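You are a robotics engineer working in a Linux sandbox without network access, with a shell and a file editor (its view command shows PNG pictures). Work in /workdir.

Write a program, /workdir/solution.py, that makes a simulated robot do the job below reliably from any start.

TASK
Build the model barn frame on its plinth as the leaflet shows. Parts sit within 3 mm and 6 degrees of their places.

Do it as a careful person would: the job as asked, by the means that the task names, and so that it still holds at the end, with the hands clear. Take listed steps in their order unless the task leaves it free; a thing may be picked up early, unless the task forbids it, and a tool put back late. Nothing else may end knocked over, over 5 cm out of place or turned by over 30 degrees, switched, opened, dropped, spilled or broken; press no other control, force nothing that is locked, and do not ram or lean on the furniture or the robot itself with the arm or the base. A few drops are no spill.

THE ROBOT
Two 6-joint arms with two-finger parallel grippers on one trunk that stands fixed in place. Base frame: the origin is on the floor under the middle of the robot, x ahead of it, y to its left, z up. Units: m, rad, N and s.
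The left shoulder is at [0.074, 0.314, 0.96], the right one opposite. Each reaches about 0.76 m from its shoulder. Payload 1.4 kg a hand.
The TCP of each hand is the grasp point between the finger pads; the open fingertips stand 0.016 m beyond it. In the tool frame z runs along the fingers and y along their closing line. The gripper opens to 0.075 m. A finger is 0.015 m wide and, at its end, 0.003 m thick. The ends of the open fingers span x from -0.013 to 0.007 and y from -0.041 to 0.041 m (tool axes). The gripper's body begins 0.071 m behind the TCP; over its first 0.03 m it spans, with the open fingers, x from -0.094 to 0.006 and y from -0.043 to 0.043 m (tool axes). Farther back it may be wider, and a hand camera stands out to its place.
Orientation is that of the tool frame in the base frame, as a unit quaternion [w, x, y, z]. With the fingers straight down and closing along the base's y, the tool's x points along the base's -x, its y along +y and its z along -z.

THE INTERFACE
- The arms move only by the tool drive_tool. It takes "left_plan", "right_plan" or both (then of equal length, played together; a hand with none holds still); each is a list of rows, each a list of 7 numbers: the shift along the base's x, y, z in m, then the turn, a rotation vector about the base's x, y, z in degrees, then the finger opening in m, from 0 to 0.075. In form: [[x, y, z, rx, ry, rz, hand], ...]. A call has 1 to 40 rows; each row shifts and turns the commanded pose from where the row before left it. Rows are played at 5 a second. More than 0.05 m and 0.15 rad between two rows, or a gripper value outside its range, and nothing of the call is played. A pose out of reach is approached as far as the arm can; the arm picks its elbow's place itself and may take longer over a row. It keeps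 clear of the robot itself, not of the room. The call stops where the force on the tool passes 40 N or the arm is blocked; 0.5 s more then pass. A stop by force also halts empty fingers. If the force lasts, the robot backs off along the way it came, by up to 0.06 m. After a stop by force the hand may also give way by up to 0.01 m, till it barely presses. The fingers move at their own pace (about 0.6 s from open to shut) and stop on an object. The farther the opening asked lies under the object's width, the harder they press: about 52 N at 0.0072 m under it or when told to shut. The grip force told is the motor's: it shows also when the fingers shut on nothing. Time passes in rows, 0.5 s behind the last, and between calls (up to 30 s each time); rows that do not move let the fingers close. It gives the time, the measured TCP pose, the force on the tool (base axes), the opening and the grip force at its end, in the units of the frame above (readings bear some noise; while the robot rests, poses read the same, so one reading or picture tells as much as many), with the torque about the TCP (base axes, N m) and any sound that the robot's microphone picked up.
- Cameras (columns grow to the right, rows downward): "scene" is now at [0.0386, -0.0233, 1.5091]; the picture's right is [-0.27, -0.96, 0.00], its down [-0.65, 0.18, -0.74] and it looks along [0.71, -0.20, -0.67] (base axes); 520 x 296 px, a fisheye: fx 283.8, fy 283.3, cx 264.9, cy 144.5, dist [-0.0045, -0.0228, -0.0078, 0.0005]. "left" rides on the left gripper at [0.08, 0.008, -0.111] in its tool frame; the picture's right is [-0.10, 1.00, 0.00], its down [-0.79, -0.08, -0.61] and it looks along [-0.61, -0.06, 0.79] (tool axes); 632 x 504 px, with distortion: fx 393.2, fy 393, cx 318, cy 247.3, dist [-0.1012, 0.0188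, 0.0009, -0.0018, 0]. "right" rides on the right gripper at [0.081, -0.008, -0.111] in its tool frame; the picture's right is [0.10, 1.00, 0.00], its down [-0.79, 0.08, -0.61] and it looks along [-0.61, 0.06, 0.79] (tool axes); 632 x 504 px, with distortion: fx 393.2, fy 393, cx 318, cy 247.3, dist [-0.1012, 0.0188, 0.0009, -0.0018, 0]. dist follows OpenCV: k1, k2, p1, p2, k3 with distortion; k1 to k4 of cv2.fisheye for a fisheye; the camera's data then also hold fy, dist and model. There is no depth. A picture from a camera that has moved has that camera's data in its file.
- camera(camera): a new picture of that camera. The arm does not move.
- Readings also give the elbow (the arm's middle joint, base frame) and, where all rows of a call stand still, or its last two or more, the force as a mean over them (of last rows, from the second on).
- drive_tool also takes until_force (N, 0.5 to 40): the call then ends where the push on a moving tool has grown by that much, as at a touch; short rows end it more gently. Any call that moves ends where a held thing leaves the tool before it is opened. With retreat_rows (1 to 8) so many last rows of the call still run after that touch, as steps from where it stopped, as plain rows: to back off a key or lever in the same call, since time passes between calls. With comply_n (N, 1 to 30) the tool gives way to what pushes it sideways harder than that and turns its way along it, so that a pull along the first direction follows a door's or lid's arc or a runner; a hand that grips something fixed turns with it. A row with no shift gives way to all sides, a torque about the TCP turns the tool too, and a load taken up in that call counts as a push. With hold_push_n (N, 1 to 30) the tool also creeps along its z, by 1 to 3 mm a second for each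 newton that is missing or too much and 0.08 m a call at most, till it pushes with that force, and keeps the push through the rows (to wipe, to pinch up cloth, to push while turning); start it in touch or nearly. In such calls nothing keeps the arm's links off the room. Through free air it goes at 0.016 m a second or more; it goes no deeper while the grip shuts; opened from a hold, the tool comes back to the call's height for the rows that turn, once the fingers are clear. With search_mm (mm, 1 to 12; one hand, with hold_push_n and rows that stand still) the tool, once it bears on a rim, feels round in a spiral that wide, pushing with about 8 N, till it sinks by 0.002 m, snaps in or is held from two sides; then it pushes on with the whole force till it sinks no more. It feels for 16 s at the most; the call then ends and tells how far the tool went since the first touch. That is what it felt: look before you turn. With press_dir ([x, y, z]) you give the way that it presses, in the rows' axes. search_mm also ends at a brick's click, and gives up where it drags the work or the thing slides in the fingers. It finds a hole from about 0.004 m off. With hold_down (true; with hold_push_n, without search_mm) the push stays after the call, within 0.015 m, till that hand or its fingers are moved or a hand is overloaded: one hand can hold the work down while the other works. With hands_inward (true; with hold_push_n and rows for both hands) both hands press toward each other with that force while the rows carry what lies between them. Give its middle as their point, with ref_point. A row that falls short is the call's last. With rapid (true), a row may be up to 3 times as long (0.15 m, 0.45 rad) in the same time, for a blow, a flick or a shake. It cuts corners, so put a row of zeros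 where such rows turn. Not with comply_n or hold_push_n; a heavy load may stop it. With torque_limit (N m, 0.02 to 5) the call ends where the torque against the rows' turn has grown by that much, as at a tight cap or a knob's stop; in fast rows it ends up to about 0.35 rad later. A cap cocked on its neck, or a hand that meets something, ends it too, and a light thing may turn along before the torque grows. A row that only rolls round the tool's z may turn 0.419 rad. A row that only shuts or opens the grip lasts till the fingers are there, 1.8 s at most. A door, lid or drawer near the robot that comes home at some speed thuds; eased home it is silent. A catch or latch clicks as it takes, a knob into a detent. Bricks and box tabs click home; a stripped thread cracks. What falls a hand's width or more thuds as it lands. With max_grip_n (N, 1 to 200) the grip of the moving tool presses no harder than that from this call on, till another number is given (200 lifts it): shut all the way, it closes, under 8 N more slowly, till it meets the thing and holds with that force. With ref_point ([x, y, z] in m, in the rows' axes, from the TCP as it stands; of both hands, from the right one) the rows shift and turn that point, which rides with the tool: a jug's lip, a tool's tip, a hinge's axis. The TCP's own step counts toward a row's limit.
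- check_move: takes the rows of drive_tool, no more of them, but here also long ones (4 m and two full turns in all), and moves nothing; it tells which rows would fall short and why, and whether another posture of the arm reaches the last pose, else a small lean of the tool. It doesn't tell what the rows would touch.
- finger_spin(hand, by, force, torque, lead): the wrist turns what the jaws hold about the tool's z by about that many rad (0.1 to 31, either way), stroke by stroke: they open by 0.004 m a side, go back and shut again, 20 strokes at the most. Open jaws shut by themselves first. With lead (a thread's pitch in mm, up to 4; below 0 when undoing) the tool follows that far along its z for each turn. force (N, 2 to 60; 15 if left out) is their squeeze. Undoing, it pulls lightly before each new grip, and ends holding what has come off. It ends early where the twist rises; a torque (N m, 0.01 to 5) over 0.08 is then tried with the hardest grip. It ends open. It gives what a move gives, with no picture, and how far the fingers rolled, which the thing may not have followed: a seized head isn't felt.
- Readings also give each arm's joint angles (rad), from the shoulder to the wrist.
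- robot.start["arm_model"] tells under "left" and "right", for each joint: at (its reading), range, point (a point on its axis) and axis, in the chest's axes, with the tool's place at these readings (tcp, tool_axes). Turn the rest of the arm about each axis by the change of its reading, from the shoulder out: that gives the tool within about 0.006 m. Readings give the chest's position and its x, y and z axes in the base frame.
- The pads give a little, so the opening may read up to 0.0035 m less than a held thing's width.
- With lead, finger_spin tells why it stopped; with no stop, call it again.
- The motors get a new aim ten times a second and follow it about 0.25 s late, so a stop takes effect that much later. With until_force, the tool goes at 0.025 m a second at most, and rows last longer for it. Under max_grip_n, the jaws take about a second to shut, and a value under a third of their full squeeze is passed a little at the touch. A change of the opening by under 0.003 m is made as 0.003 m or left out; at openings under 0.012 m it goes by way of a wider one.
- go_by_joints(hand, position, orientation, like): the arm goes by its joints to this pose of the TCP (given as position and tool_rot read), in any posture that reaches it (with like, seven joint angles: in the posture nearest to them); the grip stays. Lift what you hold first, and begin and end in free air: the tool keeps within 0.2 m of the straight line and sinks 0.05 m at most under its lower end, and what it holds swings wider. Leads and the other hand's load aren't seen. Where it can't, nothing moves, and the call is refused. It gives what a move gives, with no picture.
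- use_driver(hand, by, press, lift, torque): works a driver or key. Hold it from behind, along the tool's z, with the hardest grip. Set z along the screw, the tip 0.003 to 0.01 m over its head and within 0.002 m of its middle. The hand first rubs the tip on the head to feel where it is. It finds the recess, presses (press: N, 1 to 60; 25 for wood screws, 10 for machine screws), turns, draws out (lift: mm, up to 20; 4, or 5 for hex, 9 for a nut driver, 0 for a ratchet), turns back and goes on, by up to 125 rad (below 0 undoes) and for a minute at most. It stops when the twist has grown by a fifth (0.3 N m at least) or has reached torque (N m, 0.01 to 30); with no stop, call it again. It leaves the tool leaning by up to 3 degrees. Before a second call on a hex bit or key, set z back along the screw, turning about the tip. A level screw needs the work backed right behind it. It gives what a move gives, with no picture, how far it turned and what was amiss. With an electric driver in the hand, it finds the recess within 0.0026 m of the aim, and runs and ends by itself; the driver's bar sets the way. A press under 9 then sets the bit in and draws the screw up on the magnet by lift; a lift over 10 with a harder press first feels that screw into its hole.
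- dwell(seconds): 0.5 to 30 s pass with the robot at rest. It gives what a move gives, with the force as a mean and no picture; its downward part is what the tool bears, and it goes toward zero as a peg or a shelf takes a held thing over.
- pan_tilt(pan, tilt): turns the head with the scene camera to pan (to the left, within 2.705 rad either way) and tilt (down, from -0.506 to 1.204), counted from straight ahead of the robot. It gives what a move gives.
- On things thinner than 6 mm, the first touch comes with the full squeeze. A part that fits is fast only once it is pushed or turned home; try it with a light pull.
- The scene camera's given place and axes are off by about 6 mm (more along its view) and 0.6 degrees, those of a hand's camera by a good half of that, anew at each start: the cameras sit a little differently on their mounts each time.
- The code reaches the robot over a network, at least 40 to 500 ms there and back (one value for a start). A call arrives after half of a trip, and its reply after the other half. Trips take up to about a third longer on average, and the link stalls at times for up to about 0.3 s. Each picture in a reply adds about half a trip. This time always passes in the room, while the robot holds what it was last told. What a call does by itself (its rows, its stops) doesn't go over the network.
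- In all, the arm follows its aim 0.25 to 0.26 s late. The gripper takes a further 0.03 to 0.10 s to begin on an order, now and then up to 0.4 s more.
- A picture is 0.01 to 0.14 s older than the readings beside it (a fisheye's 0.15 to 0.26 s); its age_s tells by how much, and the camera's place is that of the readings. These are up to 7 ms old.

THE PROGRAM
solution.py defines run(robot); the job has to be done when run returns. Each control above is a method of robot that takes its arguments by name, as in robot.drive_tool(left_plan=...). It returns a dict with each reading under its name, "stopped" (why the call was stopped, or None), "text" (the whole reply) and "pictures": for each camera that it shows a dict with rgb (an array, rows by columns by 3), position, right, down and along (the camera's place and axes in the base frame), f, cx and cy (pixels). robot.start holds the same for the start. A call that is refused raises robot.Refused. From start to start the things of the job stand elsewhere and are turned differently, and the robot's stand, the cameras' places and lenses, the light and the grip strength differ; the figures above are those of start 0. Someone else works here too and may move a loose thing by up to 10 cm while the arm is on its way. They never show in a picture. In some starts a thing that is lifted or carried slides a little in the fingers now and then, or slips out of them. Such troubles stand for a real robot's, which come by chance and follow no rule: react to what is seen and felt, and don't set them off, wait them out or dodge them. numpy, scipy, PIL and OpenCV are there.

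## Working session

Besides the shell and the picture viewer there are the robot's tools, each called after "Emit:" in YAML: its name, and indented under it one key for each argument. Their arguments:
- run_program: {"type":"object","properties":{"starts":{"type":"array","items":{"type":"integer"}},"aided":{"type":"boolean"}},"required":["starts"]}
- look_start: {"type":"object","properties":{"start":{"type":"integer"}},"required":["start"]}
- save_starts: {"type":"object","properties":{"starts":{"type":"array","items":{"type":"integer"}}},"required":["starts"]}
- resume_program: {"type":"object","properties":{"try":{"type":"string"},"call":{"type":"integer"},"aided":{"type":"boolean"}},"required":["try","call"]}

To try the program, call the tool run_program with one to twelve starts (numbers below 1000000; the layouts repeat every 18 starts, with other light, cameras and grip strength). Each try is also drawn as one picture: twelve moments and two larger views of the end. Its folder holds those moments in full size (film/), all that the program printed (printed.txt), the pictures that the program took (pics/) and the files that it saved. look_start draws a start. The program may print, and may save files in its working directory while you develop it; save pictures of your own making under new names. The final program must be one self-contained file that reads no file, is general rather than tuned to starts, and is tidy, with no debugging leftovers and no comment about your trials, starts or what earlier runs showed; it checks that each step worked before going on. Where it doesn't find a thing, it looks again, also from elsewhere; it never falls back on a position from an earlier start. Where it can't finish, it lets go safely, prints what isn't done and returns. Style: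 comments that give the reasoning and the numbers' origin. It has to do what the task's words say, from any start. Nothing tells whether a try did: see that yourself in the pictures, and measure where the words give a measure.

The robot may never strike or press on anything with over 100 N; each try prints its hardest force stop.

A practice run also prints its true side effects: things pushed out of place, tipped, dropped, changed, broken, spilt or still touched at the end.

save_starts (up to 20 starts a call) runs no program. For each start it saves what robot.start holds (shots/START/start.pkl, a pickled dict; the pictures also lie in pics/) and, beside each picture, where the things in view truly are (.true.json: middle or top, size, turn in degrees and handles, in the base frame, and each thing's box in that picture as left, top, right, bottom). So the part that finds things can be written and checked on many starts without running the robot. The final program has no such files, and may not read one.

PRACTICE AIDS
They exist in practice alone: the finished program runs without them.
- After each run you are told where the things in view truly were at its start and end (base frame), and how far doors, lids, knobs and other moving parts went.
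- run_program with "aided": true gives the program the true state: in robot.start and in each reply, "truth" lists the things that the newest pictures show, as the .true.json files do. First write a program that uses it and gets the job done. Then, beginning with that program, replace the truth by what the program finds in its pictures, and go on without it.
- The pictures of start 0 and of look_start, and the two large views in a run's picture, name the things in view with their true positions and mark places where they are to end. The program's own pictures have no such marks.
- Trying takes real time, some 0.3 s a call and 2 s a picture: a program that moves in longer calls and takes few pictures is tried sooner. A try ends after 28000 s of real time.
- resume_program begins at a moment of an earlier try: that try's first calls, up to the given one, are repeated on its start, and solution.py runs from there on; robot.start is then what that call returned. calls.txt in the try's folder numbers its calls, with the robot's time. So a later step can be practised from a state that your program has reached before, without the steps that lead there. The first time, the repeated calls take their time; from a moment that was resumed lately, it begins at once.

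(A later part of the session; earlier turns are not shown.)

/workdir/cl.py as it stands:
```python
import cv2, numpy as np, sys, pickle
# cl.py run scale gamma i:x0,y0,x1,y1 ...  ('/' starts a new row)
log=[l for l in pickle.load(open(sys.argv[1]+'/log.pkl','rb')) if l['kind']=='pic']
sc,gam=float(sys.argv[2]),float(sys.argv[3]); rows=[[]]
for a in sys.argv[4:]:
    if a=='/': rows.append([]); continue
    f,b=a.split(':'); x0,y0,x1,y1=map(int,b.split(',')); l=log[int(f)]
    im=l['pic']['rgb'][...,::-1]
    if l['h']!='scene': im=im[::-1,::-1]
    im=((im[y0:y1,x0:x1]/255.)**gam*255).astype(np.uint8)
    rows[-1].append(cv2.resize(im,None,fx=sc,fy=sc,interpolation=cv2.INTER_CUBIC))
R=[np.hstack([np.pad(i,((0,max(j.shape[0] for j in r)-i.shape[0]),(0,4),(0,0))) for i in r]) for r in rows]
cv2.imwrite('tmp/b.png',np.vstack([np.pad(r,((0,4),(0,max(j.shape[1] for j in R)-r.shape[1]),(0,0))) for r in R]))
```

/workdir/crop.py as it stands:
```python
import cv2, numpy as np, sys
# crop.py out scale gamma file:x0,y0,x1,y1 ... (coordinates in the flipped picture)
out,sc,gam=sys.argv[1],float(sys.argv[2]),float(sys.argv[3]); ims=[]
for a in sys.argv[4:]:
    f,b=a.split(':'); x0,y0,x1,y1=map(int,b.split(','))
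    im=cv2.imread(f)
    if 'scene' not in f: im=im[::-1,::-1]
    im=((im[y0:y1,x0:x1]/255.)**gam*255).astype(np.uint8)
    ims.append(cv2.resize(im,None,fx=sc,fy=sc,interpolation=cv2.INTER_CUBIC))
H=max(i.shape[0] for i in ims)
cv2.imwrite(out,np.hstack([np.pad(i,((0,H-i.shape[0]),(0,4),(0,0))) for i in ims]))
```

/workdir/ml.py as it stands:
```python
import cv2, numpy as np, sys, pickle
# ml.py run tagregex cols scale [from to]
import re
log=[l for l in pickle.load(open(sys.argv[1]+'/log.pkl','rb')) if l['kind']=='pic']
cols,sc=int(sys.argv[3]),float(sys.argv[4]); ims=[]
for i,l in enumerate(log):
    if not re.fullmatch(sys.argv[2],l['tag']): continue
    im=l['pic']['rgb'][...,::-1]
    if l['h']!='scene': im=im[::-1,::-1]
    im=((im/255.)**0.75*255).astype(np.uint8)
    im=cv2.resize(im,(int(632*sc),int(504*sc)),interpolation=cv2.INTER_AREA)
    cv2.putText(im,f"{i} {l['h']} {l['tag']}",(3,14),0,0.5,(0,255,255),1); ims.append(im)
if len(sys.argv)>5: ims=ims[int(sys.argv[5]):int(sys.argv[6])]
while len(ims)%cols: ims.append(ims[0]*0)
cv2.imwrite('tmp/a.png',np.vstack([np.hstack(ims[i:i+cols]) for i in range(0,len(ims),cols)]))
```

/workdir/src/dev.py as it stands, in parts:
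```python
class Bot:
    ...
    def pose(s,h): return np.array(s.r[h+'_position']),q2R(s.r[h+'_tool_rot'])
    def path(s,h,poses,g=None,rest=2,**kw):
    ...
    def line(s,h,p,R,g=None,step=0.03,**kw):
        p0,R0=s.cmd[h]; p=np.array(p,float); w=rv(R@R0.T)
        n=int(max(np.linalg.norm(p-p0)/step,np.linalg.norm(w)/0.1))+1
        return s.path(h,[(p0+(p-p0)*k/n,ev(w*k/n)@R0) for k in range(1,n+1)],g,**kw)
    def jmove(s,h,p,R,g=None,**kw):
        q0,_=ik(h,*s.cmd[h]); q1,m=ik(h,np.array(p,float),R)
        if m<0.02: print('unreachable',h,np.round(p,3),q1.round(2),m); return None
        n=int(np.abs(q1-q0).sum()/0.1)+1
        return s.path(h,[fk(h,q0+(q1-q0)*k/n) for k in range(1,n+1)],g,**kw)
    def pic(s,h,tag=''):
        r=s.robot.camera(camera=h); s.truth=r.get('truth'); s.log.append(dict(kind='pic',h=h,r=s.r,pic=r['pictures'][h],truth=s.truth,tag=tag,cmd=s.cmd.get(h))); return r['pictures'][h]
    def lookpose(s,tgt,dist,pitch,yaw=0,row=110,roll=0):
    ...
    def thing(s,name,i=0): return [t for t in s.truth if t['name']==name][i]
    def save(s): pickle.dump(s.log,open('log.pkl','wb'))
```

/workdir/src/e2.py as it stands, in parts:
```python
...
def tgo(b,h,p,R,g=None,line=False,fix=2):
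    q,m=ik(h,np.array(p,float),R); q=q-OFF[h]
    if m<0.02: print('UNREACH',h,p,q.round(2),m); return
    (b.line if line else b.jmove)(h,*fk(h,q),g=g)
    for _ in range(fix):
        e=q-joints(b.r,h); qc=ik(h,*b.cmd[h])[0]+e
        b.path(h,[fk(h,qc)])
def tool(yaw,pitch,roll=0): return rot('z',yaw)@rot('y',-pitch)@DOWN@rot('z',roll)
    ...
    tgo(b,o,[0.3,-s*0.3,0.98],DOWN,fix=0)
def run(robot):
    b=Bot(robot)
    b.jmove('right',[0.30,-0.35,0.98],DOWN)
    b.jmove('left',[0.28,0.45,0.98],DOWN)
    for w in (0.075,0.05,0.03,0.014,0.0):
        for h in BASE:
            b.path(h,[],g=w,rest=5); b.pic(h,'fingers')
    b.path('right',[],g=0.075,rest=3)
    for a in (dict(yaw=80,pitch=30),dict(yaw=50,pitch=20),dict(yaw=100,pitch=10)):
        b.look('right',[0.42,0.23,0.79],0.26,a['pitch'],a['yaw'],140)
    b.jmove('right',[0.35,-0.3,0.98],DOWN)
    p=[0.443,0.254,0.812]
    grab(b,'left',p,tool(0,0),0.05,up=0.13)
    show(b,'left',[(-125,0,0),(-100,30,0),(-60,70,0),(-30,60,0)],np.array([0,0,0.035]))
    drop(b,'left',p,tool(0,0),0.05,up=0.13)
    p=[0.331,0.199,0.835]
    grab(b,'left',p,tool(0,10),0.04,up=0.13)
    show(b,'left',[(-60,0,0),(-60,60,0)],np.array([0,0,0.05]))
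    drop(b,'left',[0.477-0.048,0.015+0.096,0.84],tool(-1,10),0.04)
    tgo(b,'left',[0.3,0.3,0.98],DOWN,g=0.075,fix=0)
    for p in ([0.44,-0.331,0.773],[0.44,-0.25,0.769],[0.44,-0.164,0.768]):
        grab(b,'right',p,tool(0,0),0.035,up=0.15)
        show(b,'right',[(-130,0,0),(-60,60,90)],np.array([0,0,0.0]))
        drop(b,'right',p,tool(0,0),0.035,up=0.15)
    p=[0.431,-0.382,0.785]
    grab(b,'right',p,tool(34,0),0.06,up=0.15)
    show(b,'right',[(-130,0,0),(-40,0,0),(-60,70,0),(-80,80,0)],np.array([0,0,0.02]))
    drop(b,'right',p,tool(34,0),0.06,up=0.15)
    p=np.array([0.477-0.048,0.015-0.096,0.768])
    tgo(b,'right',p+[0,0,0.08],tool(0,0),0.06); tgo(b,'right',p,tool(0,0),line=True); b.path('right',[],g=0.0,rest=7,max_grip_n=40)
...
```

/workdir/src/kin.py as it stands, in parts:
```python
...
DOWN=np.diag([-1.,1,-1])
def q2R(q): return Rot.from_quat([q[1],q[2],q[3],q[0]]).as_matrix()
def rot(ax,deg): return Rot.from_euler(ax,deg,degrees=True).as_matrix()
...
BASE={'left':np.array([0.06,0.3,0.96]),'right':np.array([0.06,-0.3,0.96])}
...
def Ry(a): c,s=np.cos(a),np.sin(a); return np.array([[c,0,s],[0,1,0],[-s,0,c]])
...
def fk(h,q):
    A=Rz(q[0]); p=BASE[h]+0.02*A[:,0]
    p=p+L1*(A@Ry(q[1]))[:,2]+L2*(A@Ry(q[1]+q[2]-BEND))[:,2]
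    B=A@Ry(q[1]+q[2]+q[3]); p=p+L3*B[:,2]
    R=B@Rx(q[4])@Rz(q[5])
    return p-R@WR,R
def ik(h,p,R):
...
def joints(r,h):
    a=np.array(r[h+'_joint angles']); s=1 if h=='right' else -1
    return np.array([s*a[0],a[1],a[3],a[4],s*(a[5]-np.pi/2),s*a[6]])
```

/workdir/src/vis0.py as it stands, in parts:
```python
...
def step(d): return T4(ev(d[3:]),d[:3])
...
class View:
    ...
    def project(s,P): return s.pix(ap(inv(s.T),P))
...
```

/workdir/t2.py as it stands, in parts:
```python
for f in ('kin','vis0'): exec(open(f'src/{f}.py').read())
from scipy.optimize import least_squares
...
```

View /workdir/tmp/b.png

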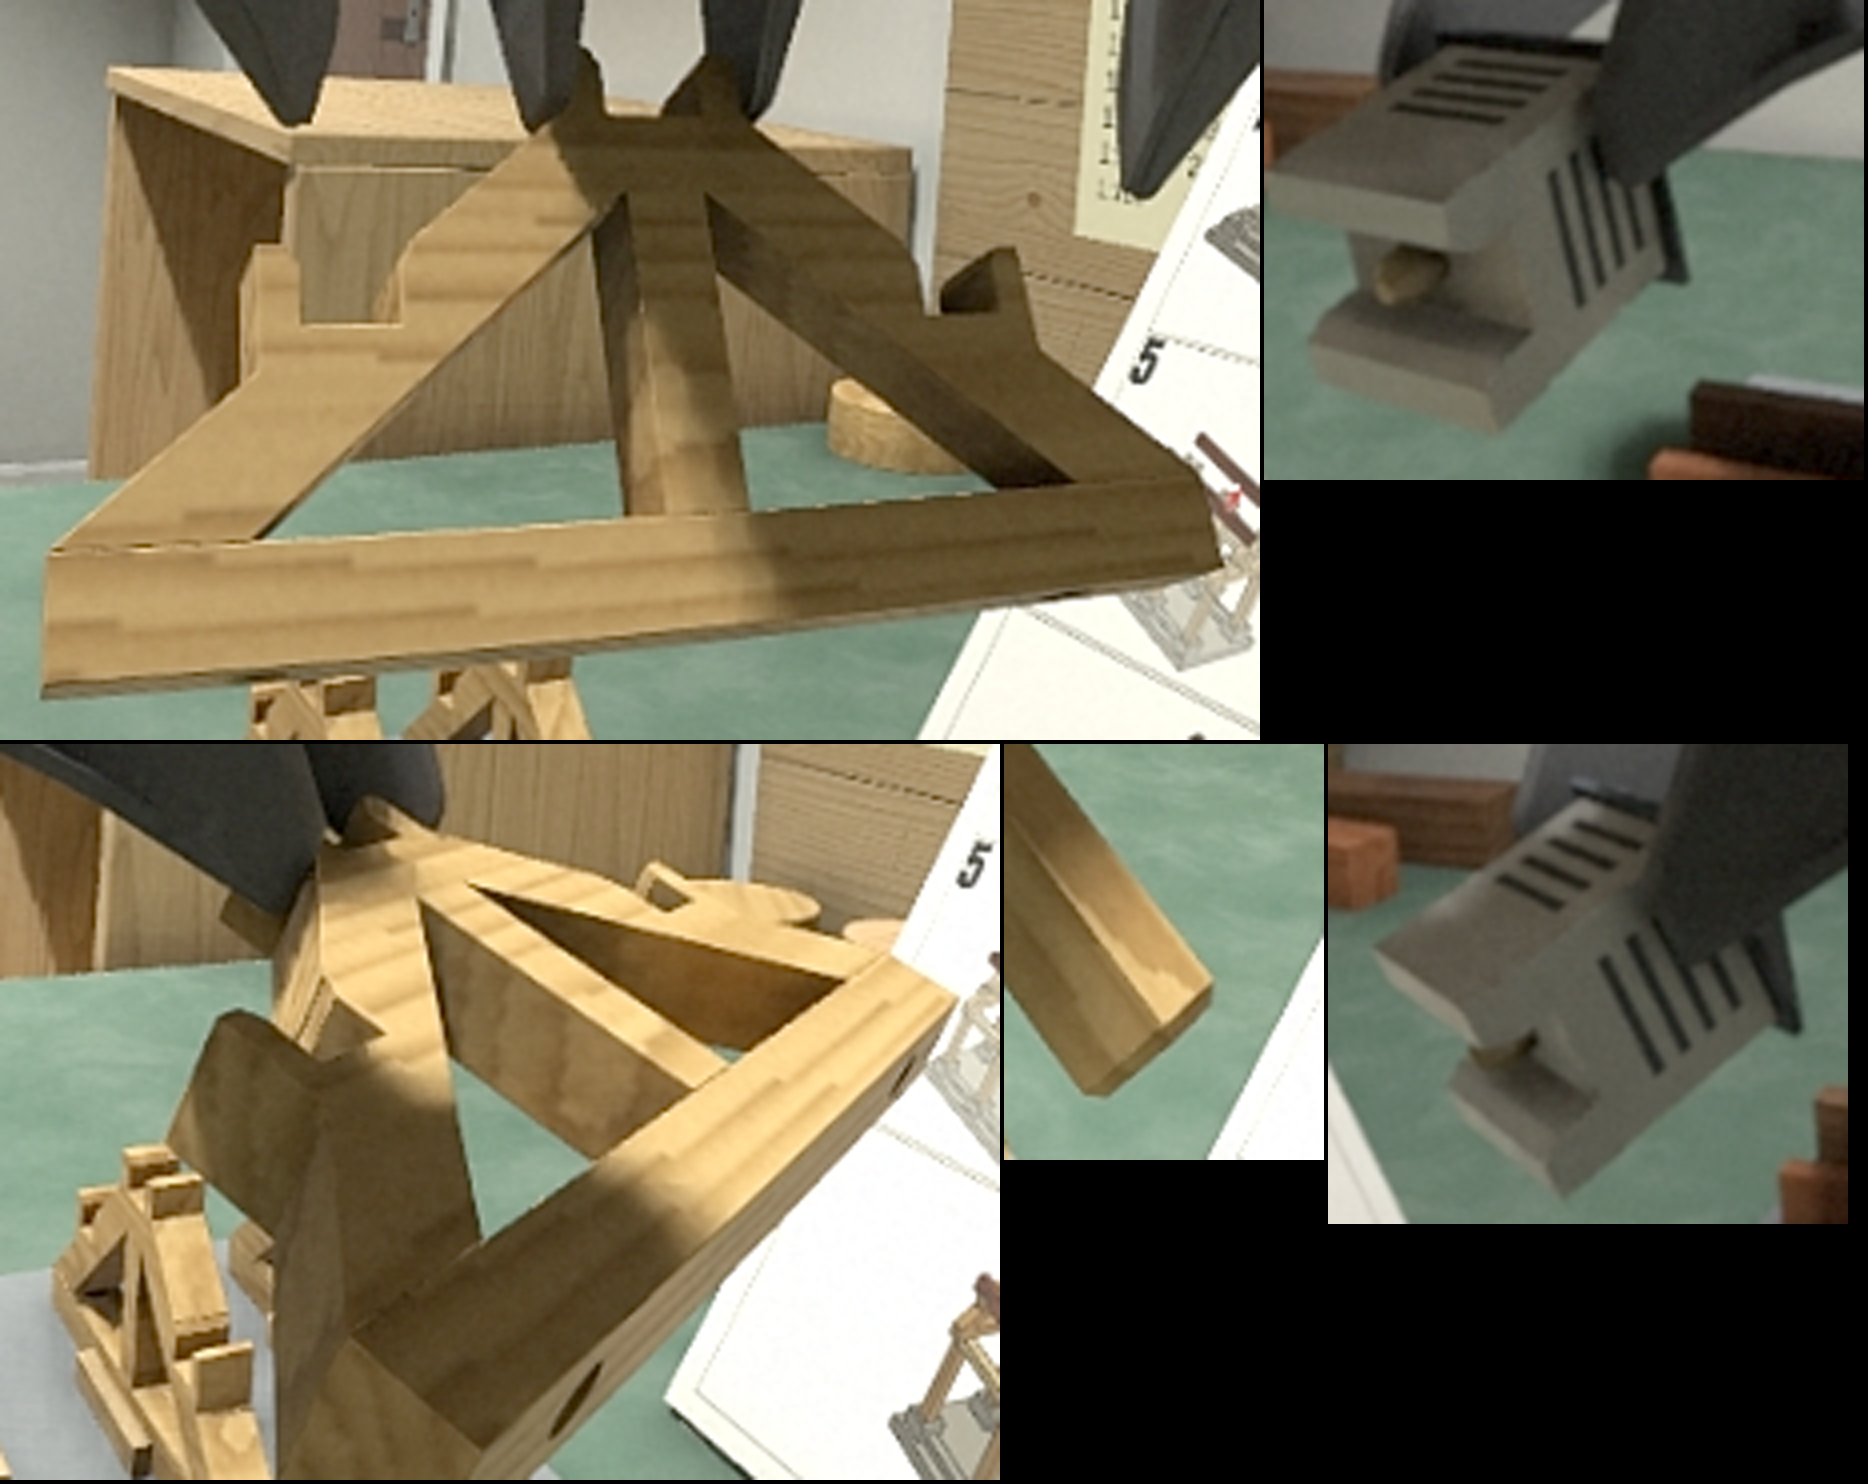

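View /workdir/tmp/a.png

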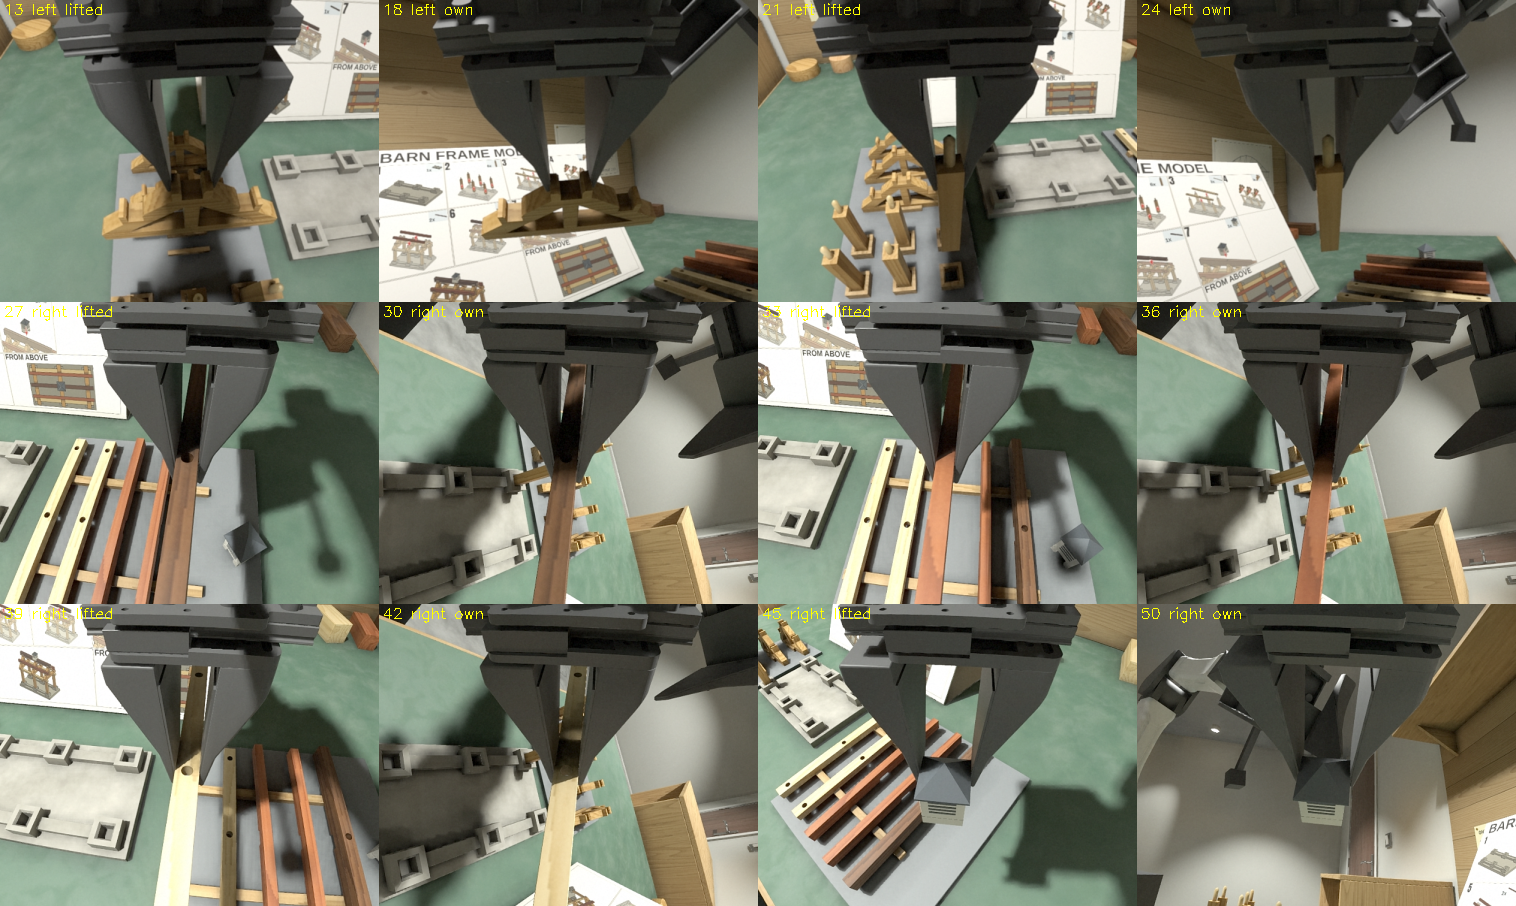

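```bash
cd /workdir
python3 - <<'E'
s=open('/workdir/src/e2.py').read()
s=s[:s.index('def run')]+'''
def run(robot):
    b=Bot(robot)
    b.jmove('right',[0.30,-0.35,0.98],DOWN)
    b.jmove('left',[0.28,0.45,0.98],DOWN)
    h='right'
    def rep(t):
        b.pic('scene'); t=b.thing('barn plinth'); r=b.r
        print(t['centre'],t['yaw'],t['tilt'],'F',r[h+'_force'],r[h+'_torque'],'lag',np.round(1000*(b.cmd[h][0]-b.pose(h)[0])),np.round(1000*(ik(h,*b.cmd[h])[0]-joints(r,h))))
    p=np.array([0.477-0.048,0.016,0.772])
    tgo(b,h,p+[0,0,0.08],tool(0,0),0.06); tgo(b,h,p,tool(0,0),line=True); b.path(h,[],g=0.0,rest=7,max_grip_n=60); print(b.r['right_grip_width']); rep(0)
    b.line(h,b.cmd[h][0]+[0,0,0.01],b.cmd[h][1],step=0.005); rep(0)
    for k in range(4):
        b.line(h,b.cmd[h][0]+[-0.025,0,0],b.cmd[h][1],step=0.005); rep(0)
    for k in range(3):
        b.line(h,b.cmd[h][0]+[0,-0.005,0],rot('z',20)@b.cmd[h][1],step=0.005); rep(0)
    for k in range(3):
        b.line(h,b.cmd[h][0]+[0,0,0.015],b.cmd[h][1],step=0.005); rep(0)
    b.line(h,b.cmd[h][0]+[0,0,-0.05],b.cmd[h][1],step=0.005); rep(0)
    b.path(h,[],g=0.06,rest=5); b.line(h,b.cmd[h][0]+[0,0,0.1],b.cmd[h][1]); rep(0)
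    b.save()
'''
open('/workdir/src/e3.py','w').write(s)
E
cat src/kin.py src/dev.py src/e3.py > solution.py
```

```text
(no output)
```

Emit:
run_program:
  starts: [9]
  aided: true

```text
start 9: the program ran to its end; ended at 46 s after 34 calls; force stops 0; side effects: none; picture: runs/007_start9/film.png
truly, at the start (base frame, m): barn plinth middle [0.477, 0.015, 0.755], turned -91.0 degrees; barn post middle [0.331, 0.309, 0.805], turned -90.0 degrees; barn post middle [0.331, 0.254, 0.805], turned -90.0 degrees; barn post middle [0.331, 0.199, 0.805], turned -90.0 degrees; barn post middle [0.379, 0.309, 0.805], turned -90.0 degrees; barn post middle [0.379, 0.254, 0.805], turned -90.0 degrees; barn post middle [0.379, 0.199, 0.805], turned -90.0 degrees; wall plate middle [0.44, -0.164, 0.762], turned 0.0 degrees; wall plate middle [0.44, -0.208, 0.762], turned 0.0 degrees; roof truss middle [0.443, 0.254, 0.782], turned -90.0 degrees; roof truss middle [0.498, 0.254, 0.782], turned -90.0 degrees; roof truss middle [0.553, 0.254, 0.782], turned -90.0 degrees; roof purlin middle [0.44, -0.25, 0.765], turned 0.0 degrees; roof purlin middle [0.44, -0.29, 0.765], turned 0.0 degrees; ridge beam middle [0.44, -0.331, 0.768], turned 0.0 degrees; roof lantern middle [0.431, -0.382, 0.772], turned 124.0 degrees
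truly, at the end (base frame, m): barn plinth middle [0.373, 0.033, 0.755], turned -36.0 degrees; barn post middle [0.331, 0.314, 0.805], turned -91.0 degrees; barn post middle [0.33, 0.259, 0.805], turned -91.0 degrees; barn post middle [0.329, 0.204, 0.805], turned -91.0 degrees; barn post middle [0.379, 0.314, 0.805], turned -91.0 degrees; barn post middle [0.378, 0.259, 0.805], turned -91.0 degrees; barn post middle [0.377, 0.204, 0.805], turned -91.0 degrees; wall plate middle [0.44, -0.164, 0.762], turned 0.0 degrees; roof truss middle [0.442, 0.258, 0.782], turned -91.0 degrees; roof truss middle [0.497, 0.257, 0.782], turned -91.0 degrees; roof truss middle [0.552, 0.256, 0.782], turned -91.0 degrees; post and truss board middle [0.442, 0.258, 0.752], turned -91.0 degrees; beam board middle [0.44, -0.275, 0.748], turned -90.0 degrees; leaflet middle [0.719, -0.003, 0.873], turned -92.0 degrees
UNREACH right [0.429 0.016 0.852] [0.66 1.31 0.23 1.58 0.01 0.7 ] -0.05325637912310888
0.03
[0.477, 0.015, 0.755] -91.0 0 F [0.3, -0.6, 4.5] [0.05, 0.05, -0.09] lag [ -5.  -1. -14.] [ 5. 35. -7.  1.  2.  1.]
[0.477, 0.015, 0.755] -91.0 0 F [-7.7, -8.1, 0.1] [0.46, -0.02, -0.09] lag [-5. -0. -5.] [  5.  20. -18.  19.   2.  -1.]
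[0.477, 0.015, 0.755] -91.0 0 F [12.1, 5.5, 3.3] [-0.36, 0.49, 0.08] lag [-27.  -1.  -6.] [ 20.   3.  30.  51. -35.  11.]
[0.477, 0.015, 0.755] -91.0 0 F [14.0, 5.7, 1.3] [-0.55, 0.4, 0.14] lag [-49.  -2.  -7.] [ 34.   1.  43. 102. -84.  27.]
[0.464, 0.016, 0.755] -91.0 0 F [13.8, 2.0, 0.4] [-0.09, 0.1, 0.24] lag [-59.  -4.  -7.] [  40.    6.   40.  130. -109.   38.]
[0.444, 0.018, 0.755] -91.0 0 F [13.8, 3.0, 1.3] [-0.07, -0.09, 0.26] lag [-64.  -6.  -7.] [  42.    6.   42.  139. -128.   42.]
[0.43, 0.019, 0.755] -84.0 0 F [4.2, -2.8, -0.9] [0.17, -0.16, -0.91] lag [-50.  -6.  -7.] [ 44.  20.  10. 116. -96. -92.]
[0.423, 0.022, 0.755] -74.0 0 F [5.3, -2.2, 1.7] [0.19, -0.14, -1.12] lag [-41.  -6.  -8.] [  41.   19.   14.   93.  -83. -115.]
[0.418, 0.027, 0.755] -64.0 0 F [8.7, 3.7, -0.1] [0.31, -0.04, -1.47] lag [-38.  -6.  -7.] [  48.   11.   25.   79.  -70. -155.]
[0.41, 0.029, 0.755] -55.0 0 F [8.4, 2.7, -4.3] [0.24, -0.08, -1.11] lag [-34.  -2.   7.] [ 42. -11.   1. 104. -65. -94.]
[0.392, 0.033, 0.755] -45.0 0 F [6.1, -0.6, -7.8] [0.19, -0.03, -0.92] lag [-22.   3.  20.] [ 34. -31. -18. 104. -46. -71.]
[0.375, 0.034, 0.756] -37.0 1 F [3.1, -1.7, -10.2] [0.12, -0.14, -0.61] lag [-12.   6.  30.] [ 25. -51. -33.  95. -34. -55.]
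[0.373, 0.033, 0.755] -36.0 0 F [5.3, 2.1, 7.1] [-0.01, 0.37, -0.7] lag [-11.   7. -16.] [ 22.  25.  17. -38. -35. -52.]
[0.373, 0.033, 0.755] -36.0 0 F [0.6, 1.3, -1.8] [-0.01, -0.08, -0.04] lag [ 2.  6. 11.] [  1. -14. -23.  13. -13.  -6.]
```

```bash
cd /workdir
python3 - <<'E'
import pickle,glob,json
seen={}
for f in glob.glob('runs/*/log.pkl'):
    for l in pickle.load(open(f,'rb')):
        for t in l.get('truth') or []:
            if t['name'] not in seen: seen[t['name']]=1; print(f,t)
for f in glob.glob('shots/*/pics/*.true.json'):
    for t in json.load(open(f))['things']:
        if t['name'] not in seen: seen[t['name']]=1; print(f,t)
import sys; sys.path.insert(0,'src')
from kin import *
for h in BASE:
    M=[]
    for f in ('runs/005_start9/log.pkl','runs/006_start9/log.pkl'):
        for l in pickle.load(open(f,'rb')):
            if l['kind']=='pic' and l['h']==h:
                p=l['pic']; R=q2R(l['r'][h+'_tool_rot']); M.append(np.r_[R.T@(p['position']-l['r'][h+'_position']),R.T@p['right'],R.T@p['along']])
    print(h,len(M),np.mean(M,0).round(4))
E
python3 ml.py runs/006_start9 'fingers|' 5 0.6 0 11
```

```text
runs/007_start9/log.pkl {'name': 'barn plinth', 'centre': [0.477, 0.015, 0.755], 'size': [0.24, 0.14, 0.03], 'yaw': -91.0, 'tilt': 0, 'foot_top_z': [0.74, 0.77]}
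runs/007_start9/log.pkl {'name': 'barn post', 'centre': [0.331, 0.309, 0.805], 'size': [0.014, 0.014, 0.115], 'yaw': -90.0, 'tilt': 0, 'foot_top_z': [0.748, 0.863]}
runs/007_start9/log.pkl {'name': 'wall plate', 'centre': [0.44, -0.164, 0.762], 'size': [0.224, 0.014, 0.01], 'yaw': 0.0, 'tilt': 0, 'foot_top_z': [0.757, 0.767]}
runs/007_start9/log.pkl {'name': 'roof truss', 'centre': [0.443, 0.254, 0.782], 'size': [0.136, 0.014, 0.069], 'yaw': -90.0, 'tilt': 0, 'foot_top_z': [0.748, 0.817]}
runs/007_start9/log.pkl {'name': 'roof purlin', 'centre': [0.44, -0.25, 0.765], 'size': [0.232, 0.01, 0.016], 'yaw': 0.0, 'tilt': 0, 'foot_top_z': [0.757, 0.773]}
runs/007_start9/log.pkl {'name': 'ridge beam', 'centre': [0.44, -0.331, 0.768], 'size': [0.232, 0.012, 0.022], 'yaw': 0.0, 'tilt': 0, 'foot_top_z': [0.757, 0.779]}
runs/007_start9/log.pkl {'name': 'roof lantern', 'centre': [0.431, -0.382, 0.772], 'size': [0.03, 0.03, 0.049], 'yaw': 124.0, 'tilt': 0, 'foot_top_z': [0.748, 0.797]}
left 39 [ 0.0811  0.0079 -0.1106 -0.0976  0.9952  0.001  -0.6081 -0.0604  0.7916]
right 44 [ 8.030e-02 -7.900e-03 -1.101e-01  9.700e-02  9.953e-01 -7.000e-04
 -6.084e-01  5.990e-02  7.914e-01]
```

View /workdir/tmp/a.png

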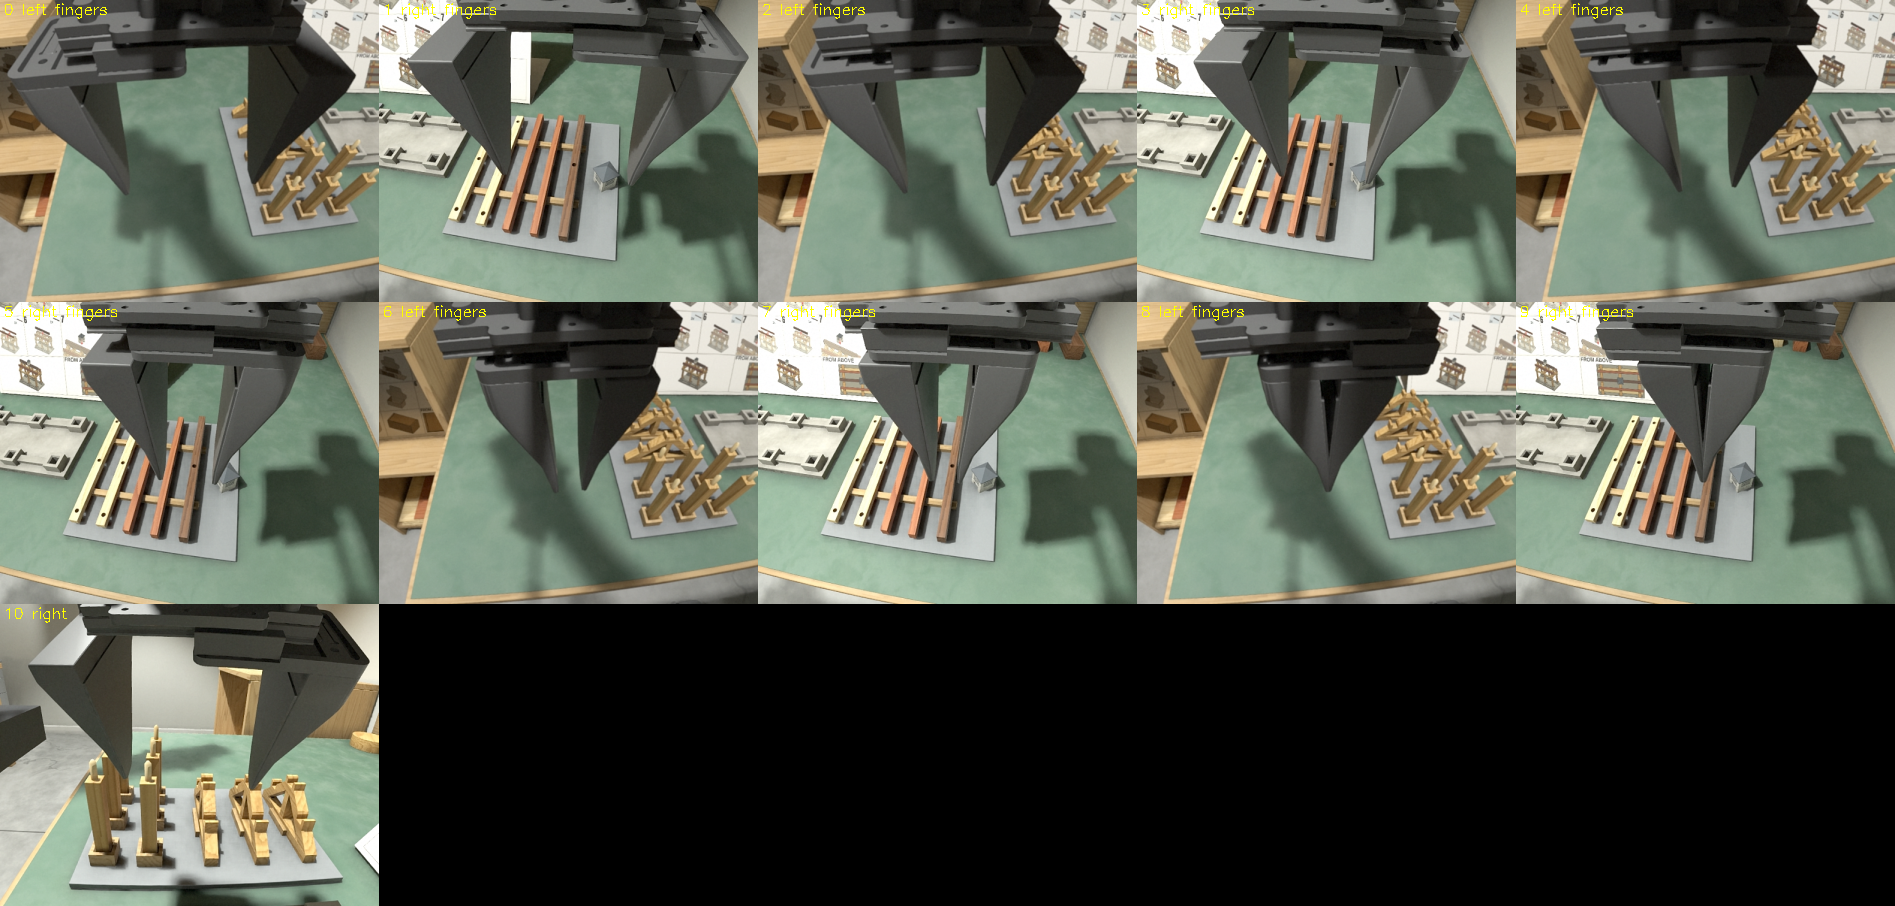

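```bash
cd /workdir; cat >> t2.py <<'E'
        if mode==0: pickle.dump((x[:6],M,step(x[6:12])),open(f'tmp/cal9_{h}.pkl','wb'))
E
python3 t2.py >/dev/null; cat > g9.py <<'E'
for f in ('kin','vis0','geo0','fit0'): exec(open(f'src/{f}.py').read())
np.set_printoptions(suppress=True,linewidth=160)
CAL={h:pickle.load(open(f'tmp/cal9_{h}.pkl','rb')) for h in BASE}
def toolof(l,h):
    q=ik(h,np.array(l['r'][h+'_position']),q2R(l['r'][h+'_tool_rot']))[0]; return T4(*fk(h,q+CAL[h][0])[::-1])
def mk(pic,h):
    v=View(pic); off,M,dM=CAL[h]; t=v.T0@inv(M); q=ik(h,t[:3,3],t[:3,:3])[0]
    v.tool=T4(*fk(h,q+off)[::-1]); v.T=v.tool@M@dM; v.h=h; return v
L6=[l for l in pickle.load(open('runs/006_start9/log.pkl','rb')) if l['kind']=='pic']
L5=[l for l in pickle.load(open('runs/005_start9/log.pkl','rb')) if l['kind']=='pic']
L4=[dict(h=list(r['pictures'])[0],pic=list(r['pictures'].values())[0]) for r in pickle.load(open('runs/004_start9/log.pkl','rb'))]
def ortho(v,T,u0,u1,w0,w1,sc,grid=10,gam=0.7):
    # plane = T's x (right) and y (up), mm
    U,W=np.meshgrid(np.arange(u0,u1,1/sc),np.arange(w1,w0,-1/sc)); uv=v.project(ap(T,np.stack([U,W,0*U],-1)/1000)).astype(np.float32)
    im=cv2.remap(((v.rgb[...,::-1]/255.)**gam*255).astype(np.uint8),uv[...,0],uv[...,1],cv2.INTER_CUBIC)
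    for u in range(int(np.ceil(u0/grid))*grid,int(u1),grid):
        for w in range(int(np.ceil(w0/grid))*grid,int(w1),grid):
            x,y=int((u-u0)*sc),int((w1-w)*sc); cv2.drawMarker(im,(x,y),(0,0,255) if u*w else (255,0,0),0,5)
        cv2.putText(im,str(u),(int((u-u0)*sc)-8,12),0,0.4,(255,255,0))
    for w in range(int(np.ceil(w0/grid))*grid,int(w1),grid): cv2.putText(im,str(w),(0,int((w1-w)*sc)+4),0,0.4,(255,255,0))
    return im
def stack(ims,ax=0):
    H=max(i.shape[0] for i in ims); W=max(i.shape[1] for i in ims)
    return np.concatenate([np.pad(i,((0,(H-i.shape[0])*ax),(0,(W-i.shape[1])*(1-ax)),(0,0))) for i in ims],ax)
E
cat > t3.py <<'E'
exec(open('g9.py').read())
from scipy.optimize import least_squares
v=mk(L6[15]['pic'],'right')
# picked corners of the truss's face
fl=lambda x,y:[631-(135+x/4-.375),503-(260+y/4-.375)]
uv=np.array([fl(44,686),fl(1222,567),fl(50,548),fl(1200,476),fl(626,197),fl(706,196),fl(584,47),fl(718,55)])
T0=toolof(L6[15],'left')@T4(DOWN,[0,0,0.064])@T4(np.array([[0,0,-1],[-1,0,0],[0,1,0.]]),[0.007,0,0])@T4(Ry(np.pi))
def res(x):
    P=np.array([[-68,0],[68,0],[-68,x[6]],[68,x[6]],[-x[7],x[8]],[x[7],x[8]],[-x[9],69],[x[9],69]])
    return np.r_[(v.project(ap(T0@step(x[:6]),np.c_[P,np.zeros(8)]/1000))-uv).ravel(),x[:6]*[30,30,30,3,3,3]]
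r=least_squares(res,np.r_[np.zeros(6),12,5,48,10]); print(r.x,r.fun.round(1))
a=ortho(v,T0@step(r.x[:6]),-75,75,-5,75,10)
v=mk(L6[10]['pic'],'right'); b=ortho(v,T4(np.eye(3),[.443,.254,.748]),-160,160,-100,100,3,20)
v=mk(L4[4]['pic'],'right'); c=ortho(v,T4(np.eye(3),[.44,-.275,.748]),-140,140,-160,160,2,20)
cv2.imwrite('tmp/a.png',stack([a,stack([b,c],1)]))
E
python3 t3.py
```

```text
[ 0.00124501 -0.00929718 -0.00763348  0.02251919 -0.01590592 -0.00581818 12.24850497  5.13441748 49.52583495  8.93902411] [-0.5  0.5 -0.3 -1.2  0.  -0.4  0.2  0.5 -0.3  0.3 -0.3 -0.2  0.6  0.1  0.6  0.4  0.  -0.3 -0.2  0.1 -0.  -0. ]
```

View /workdir/tmp/a.png

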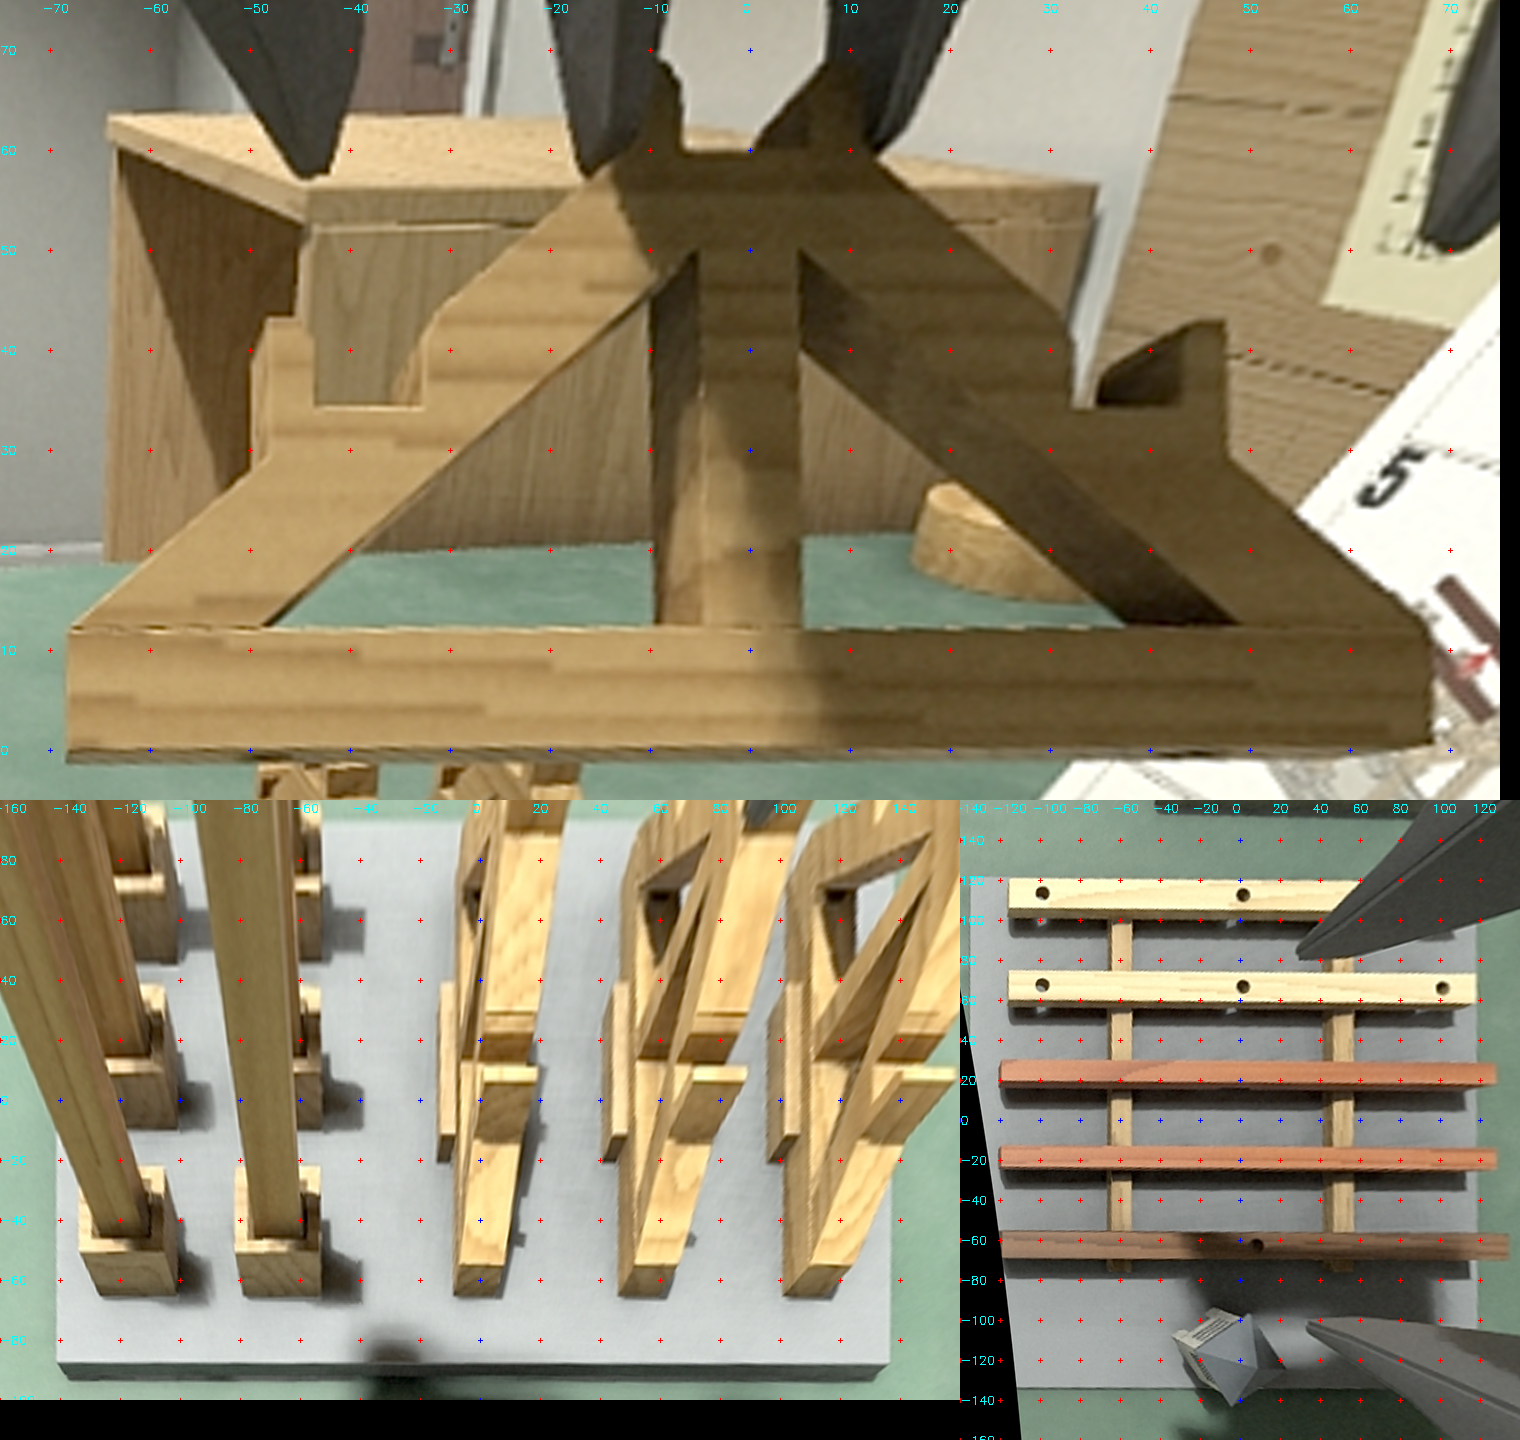

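```bash
cd /workdir; python3 ml.py runs/006_start9 'pre' 3 0.7; P=runs/004_start9/pics; python3 crop.py tmp/b.png 6 0.7 $P/031_right.png:200,185,290,310 $P/035_right.png:240,260,370,400 $P/038_right.png:290,270,400,400
```

```text
(no output)
```

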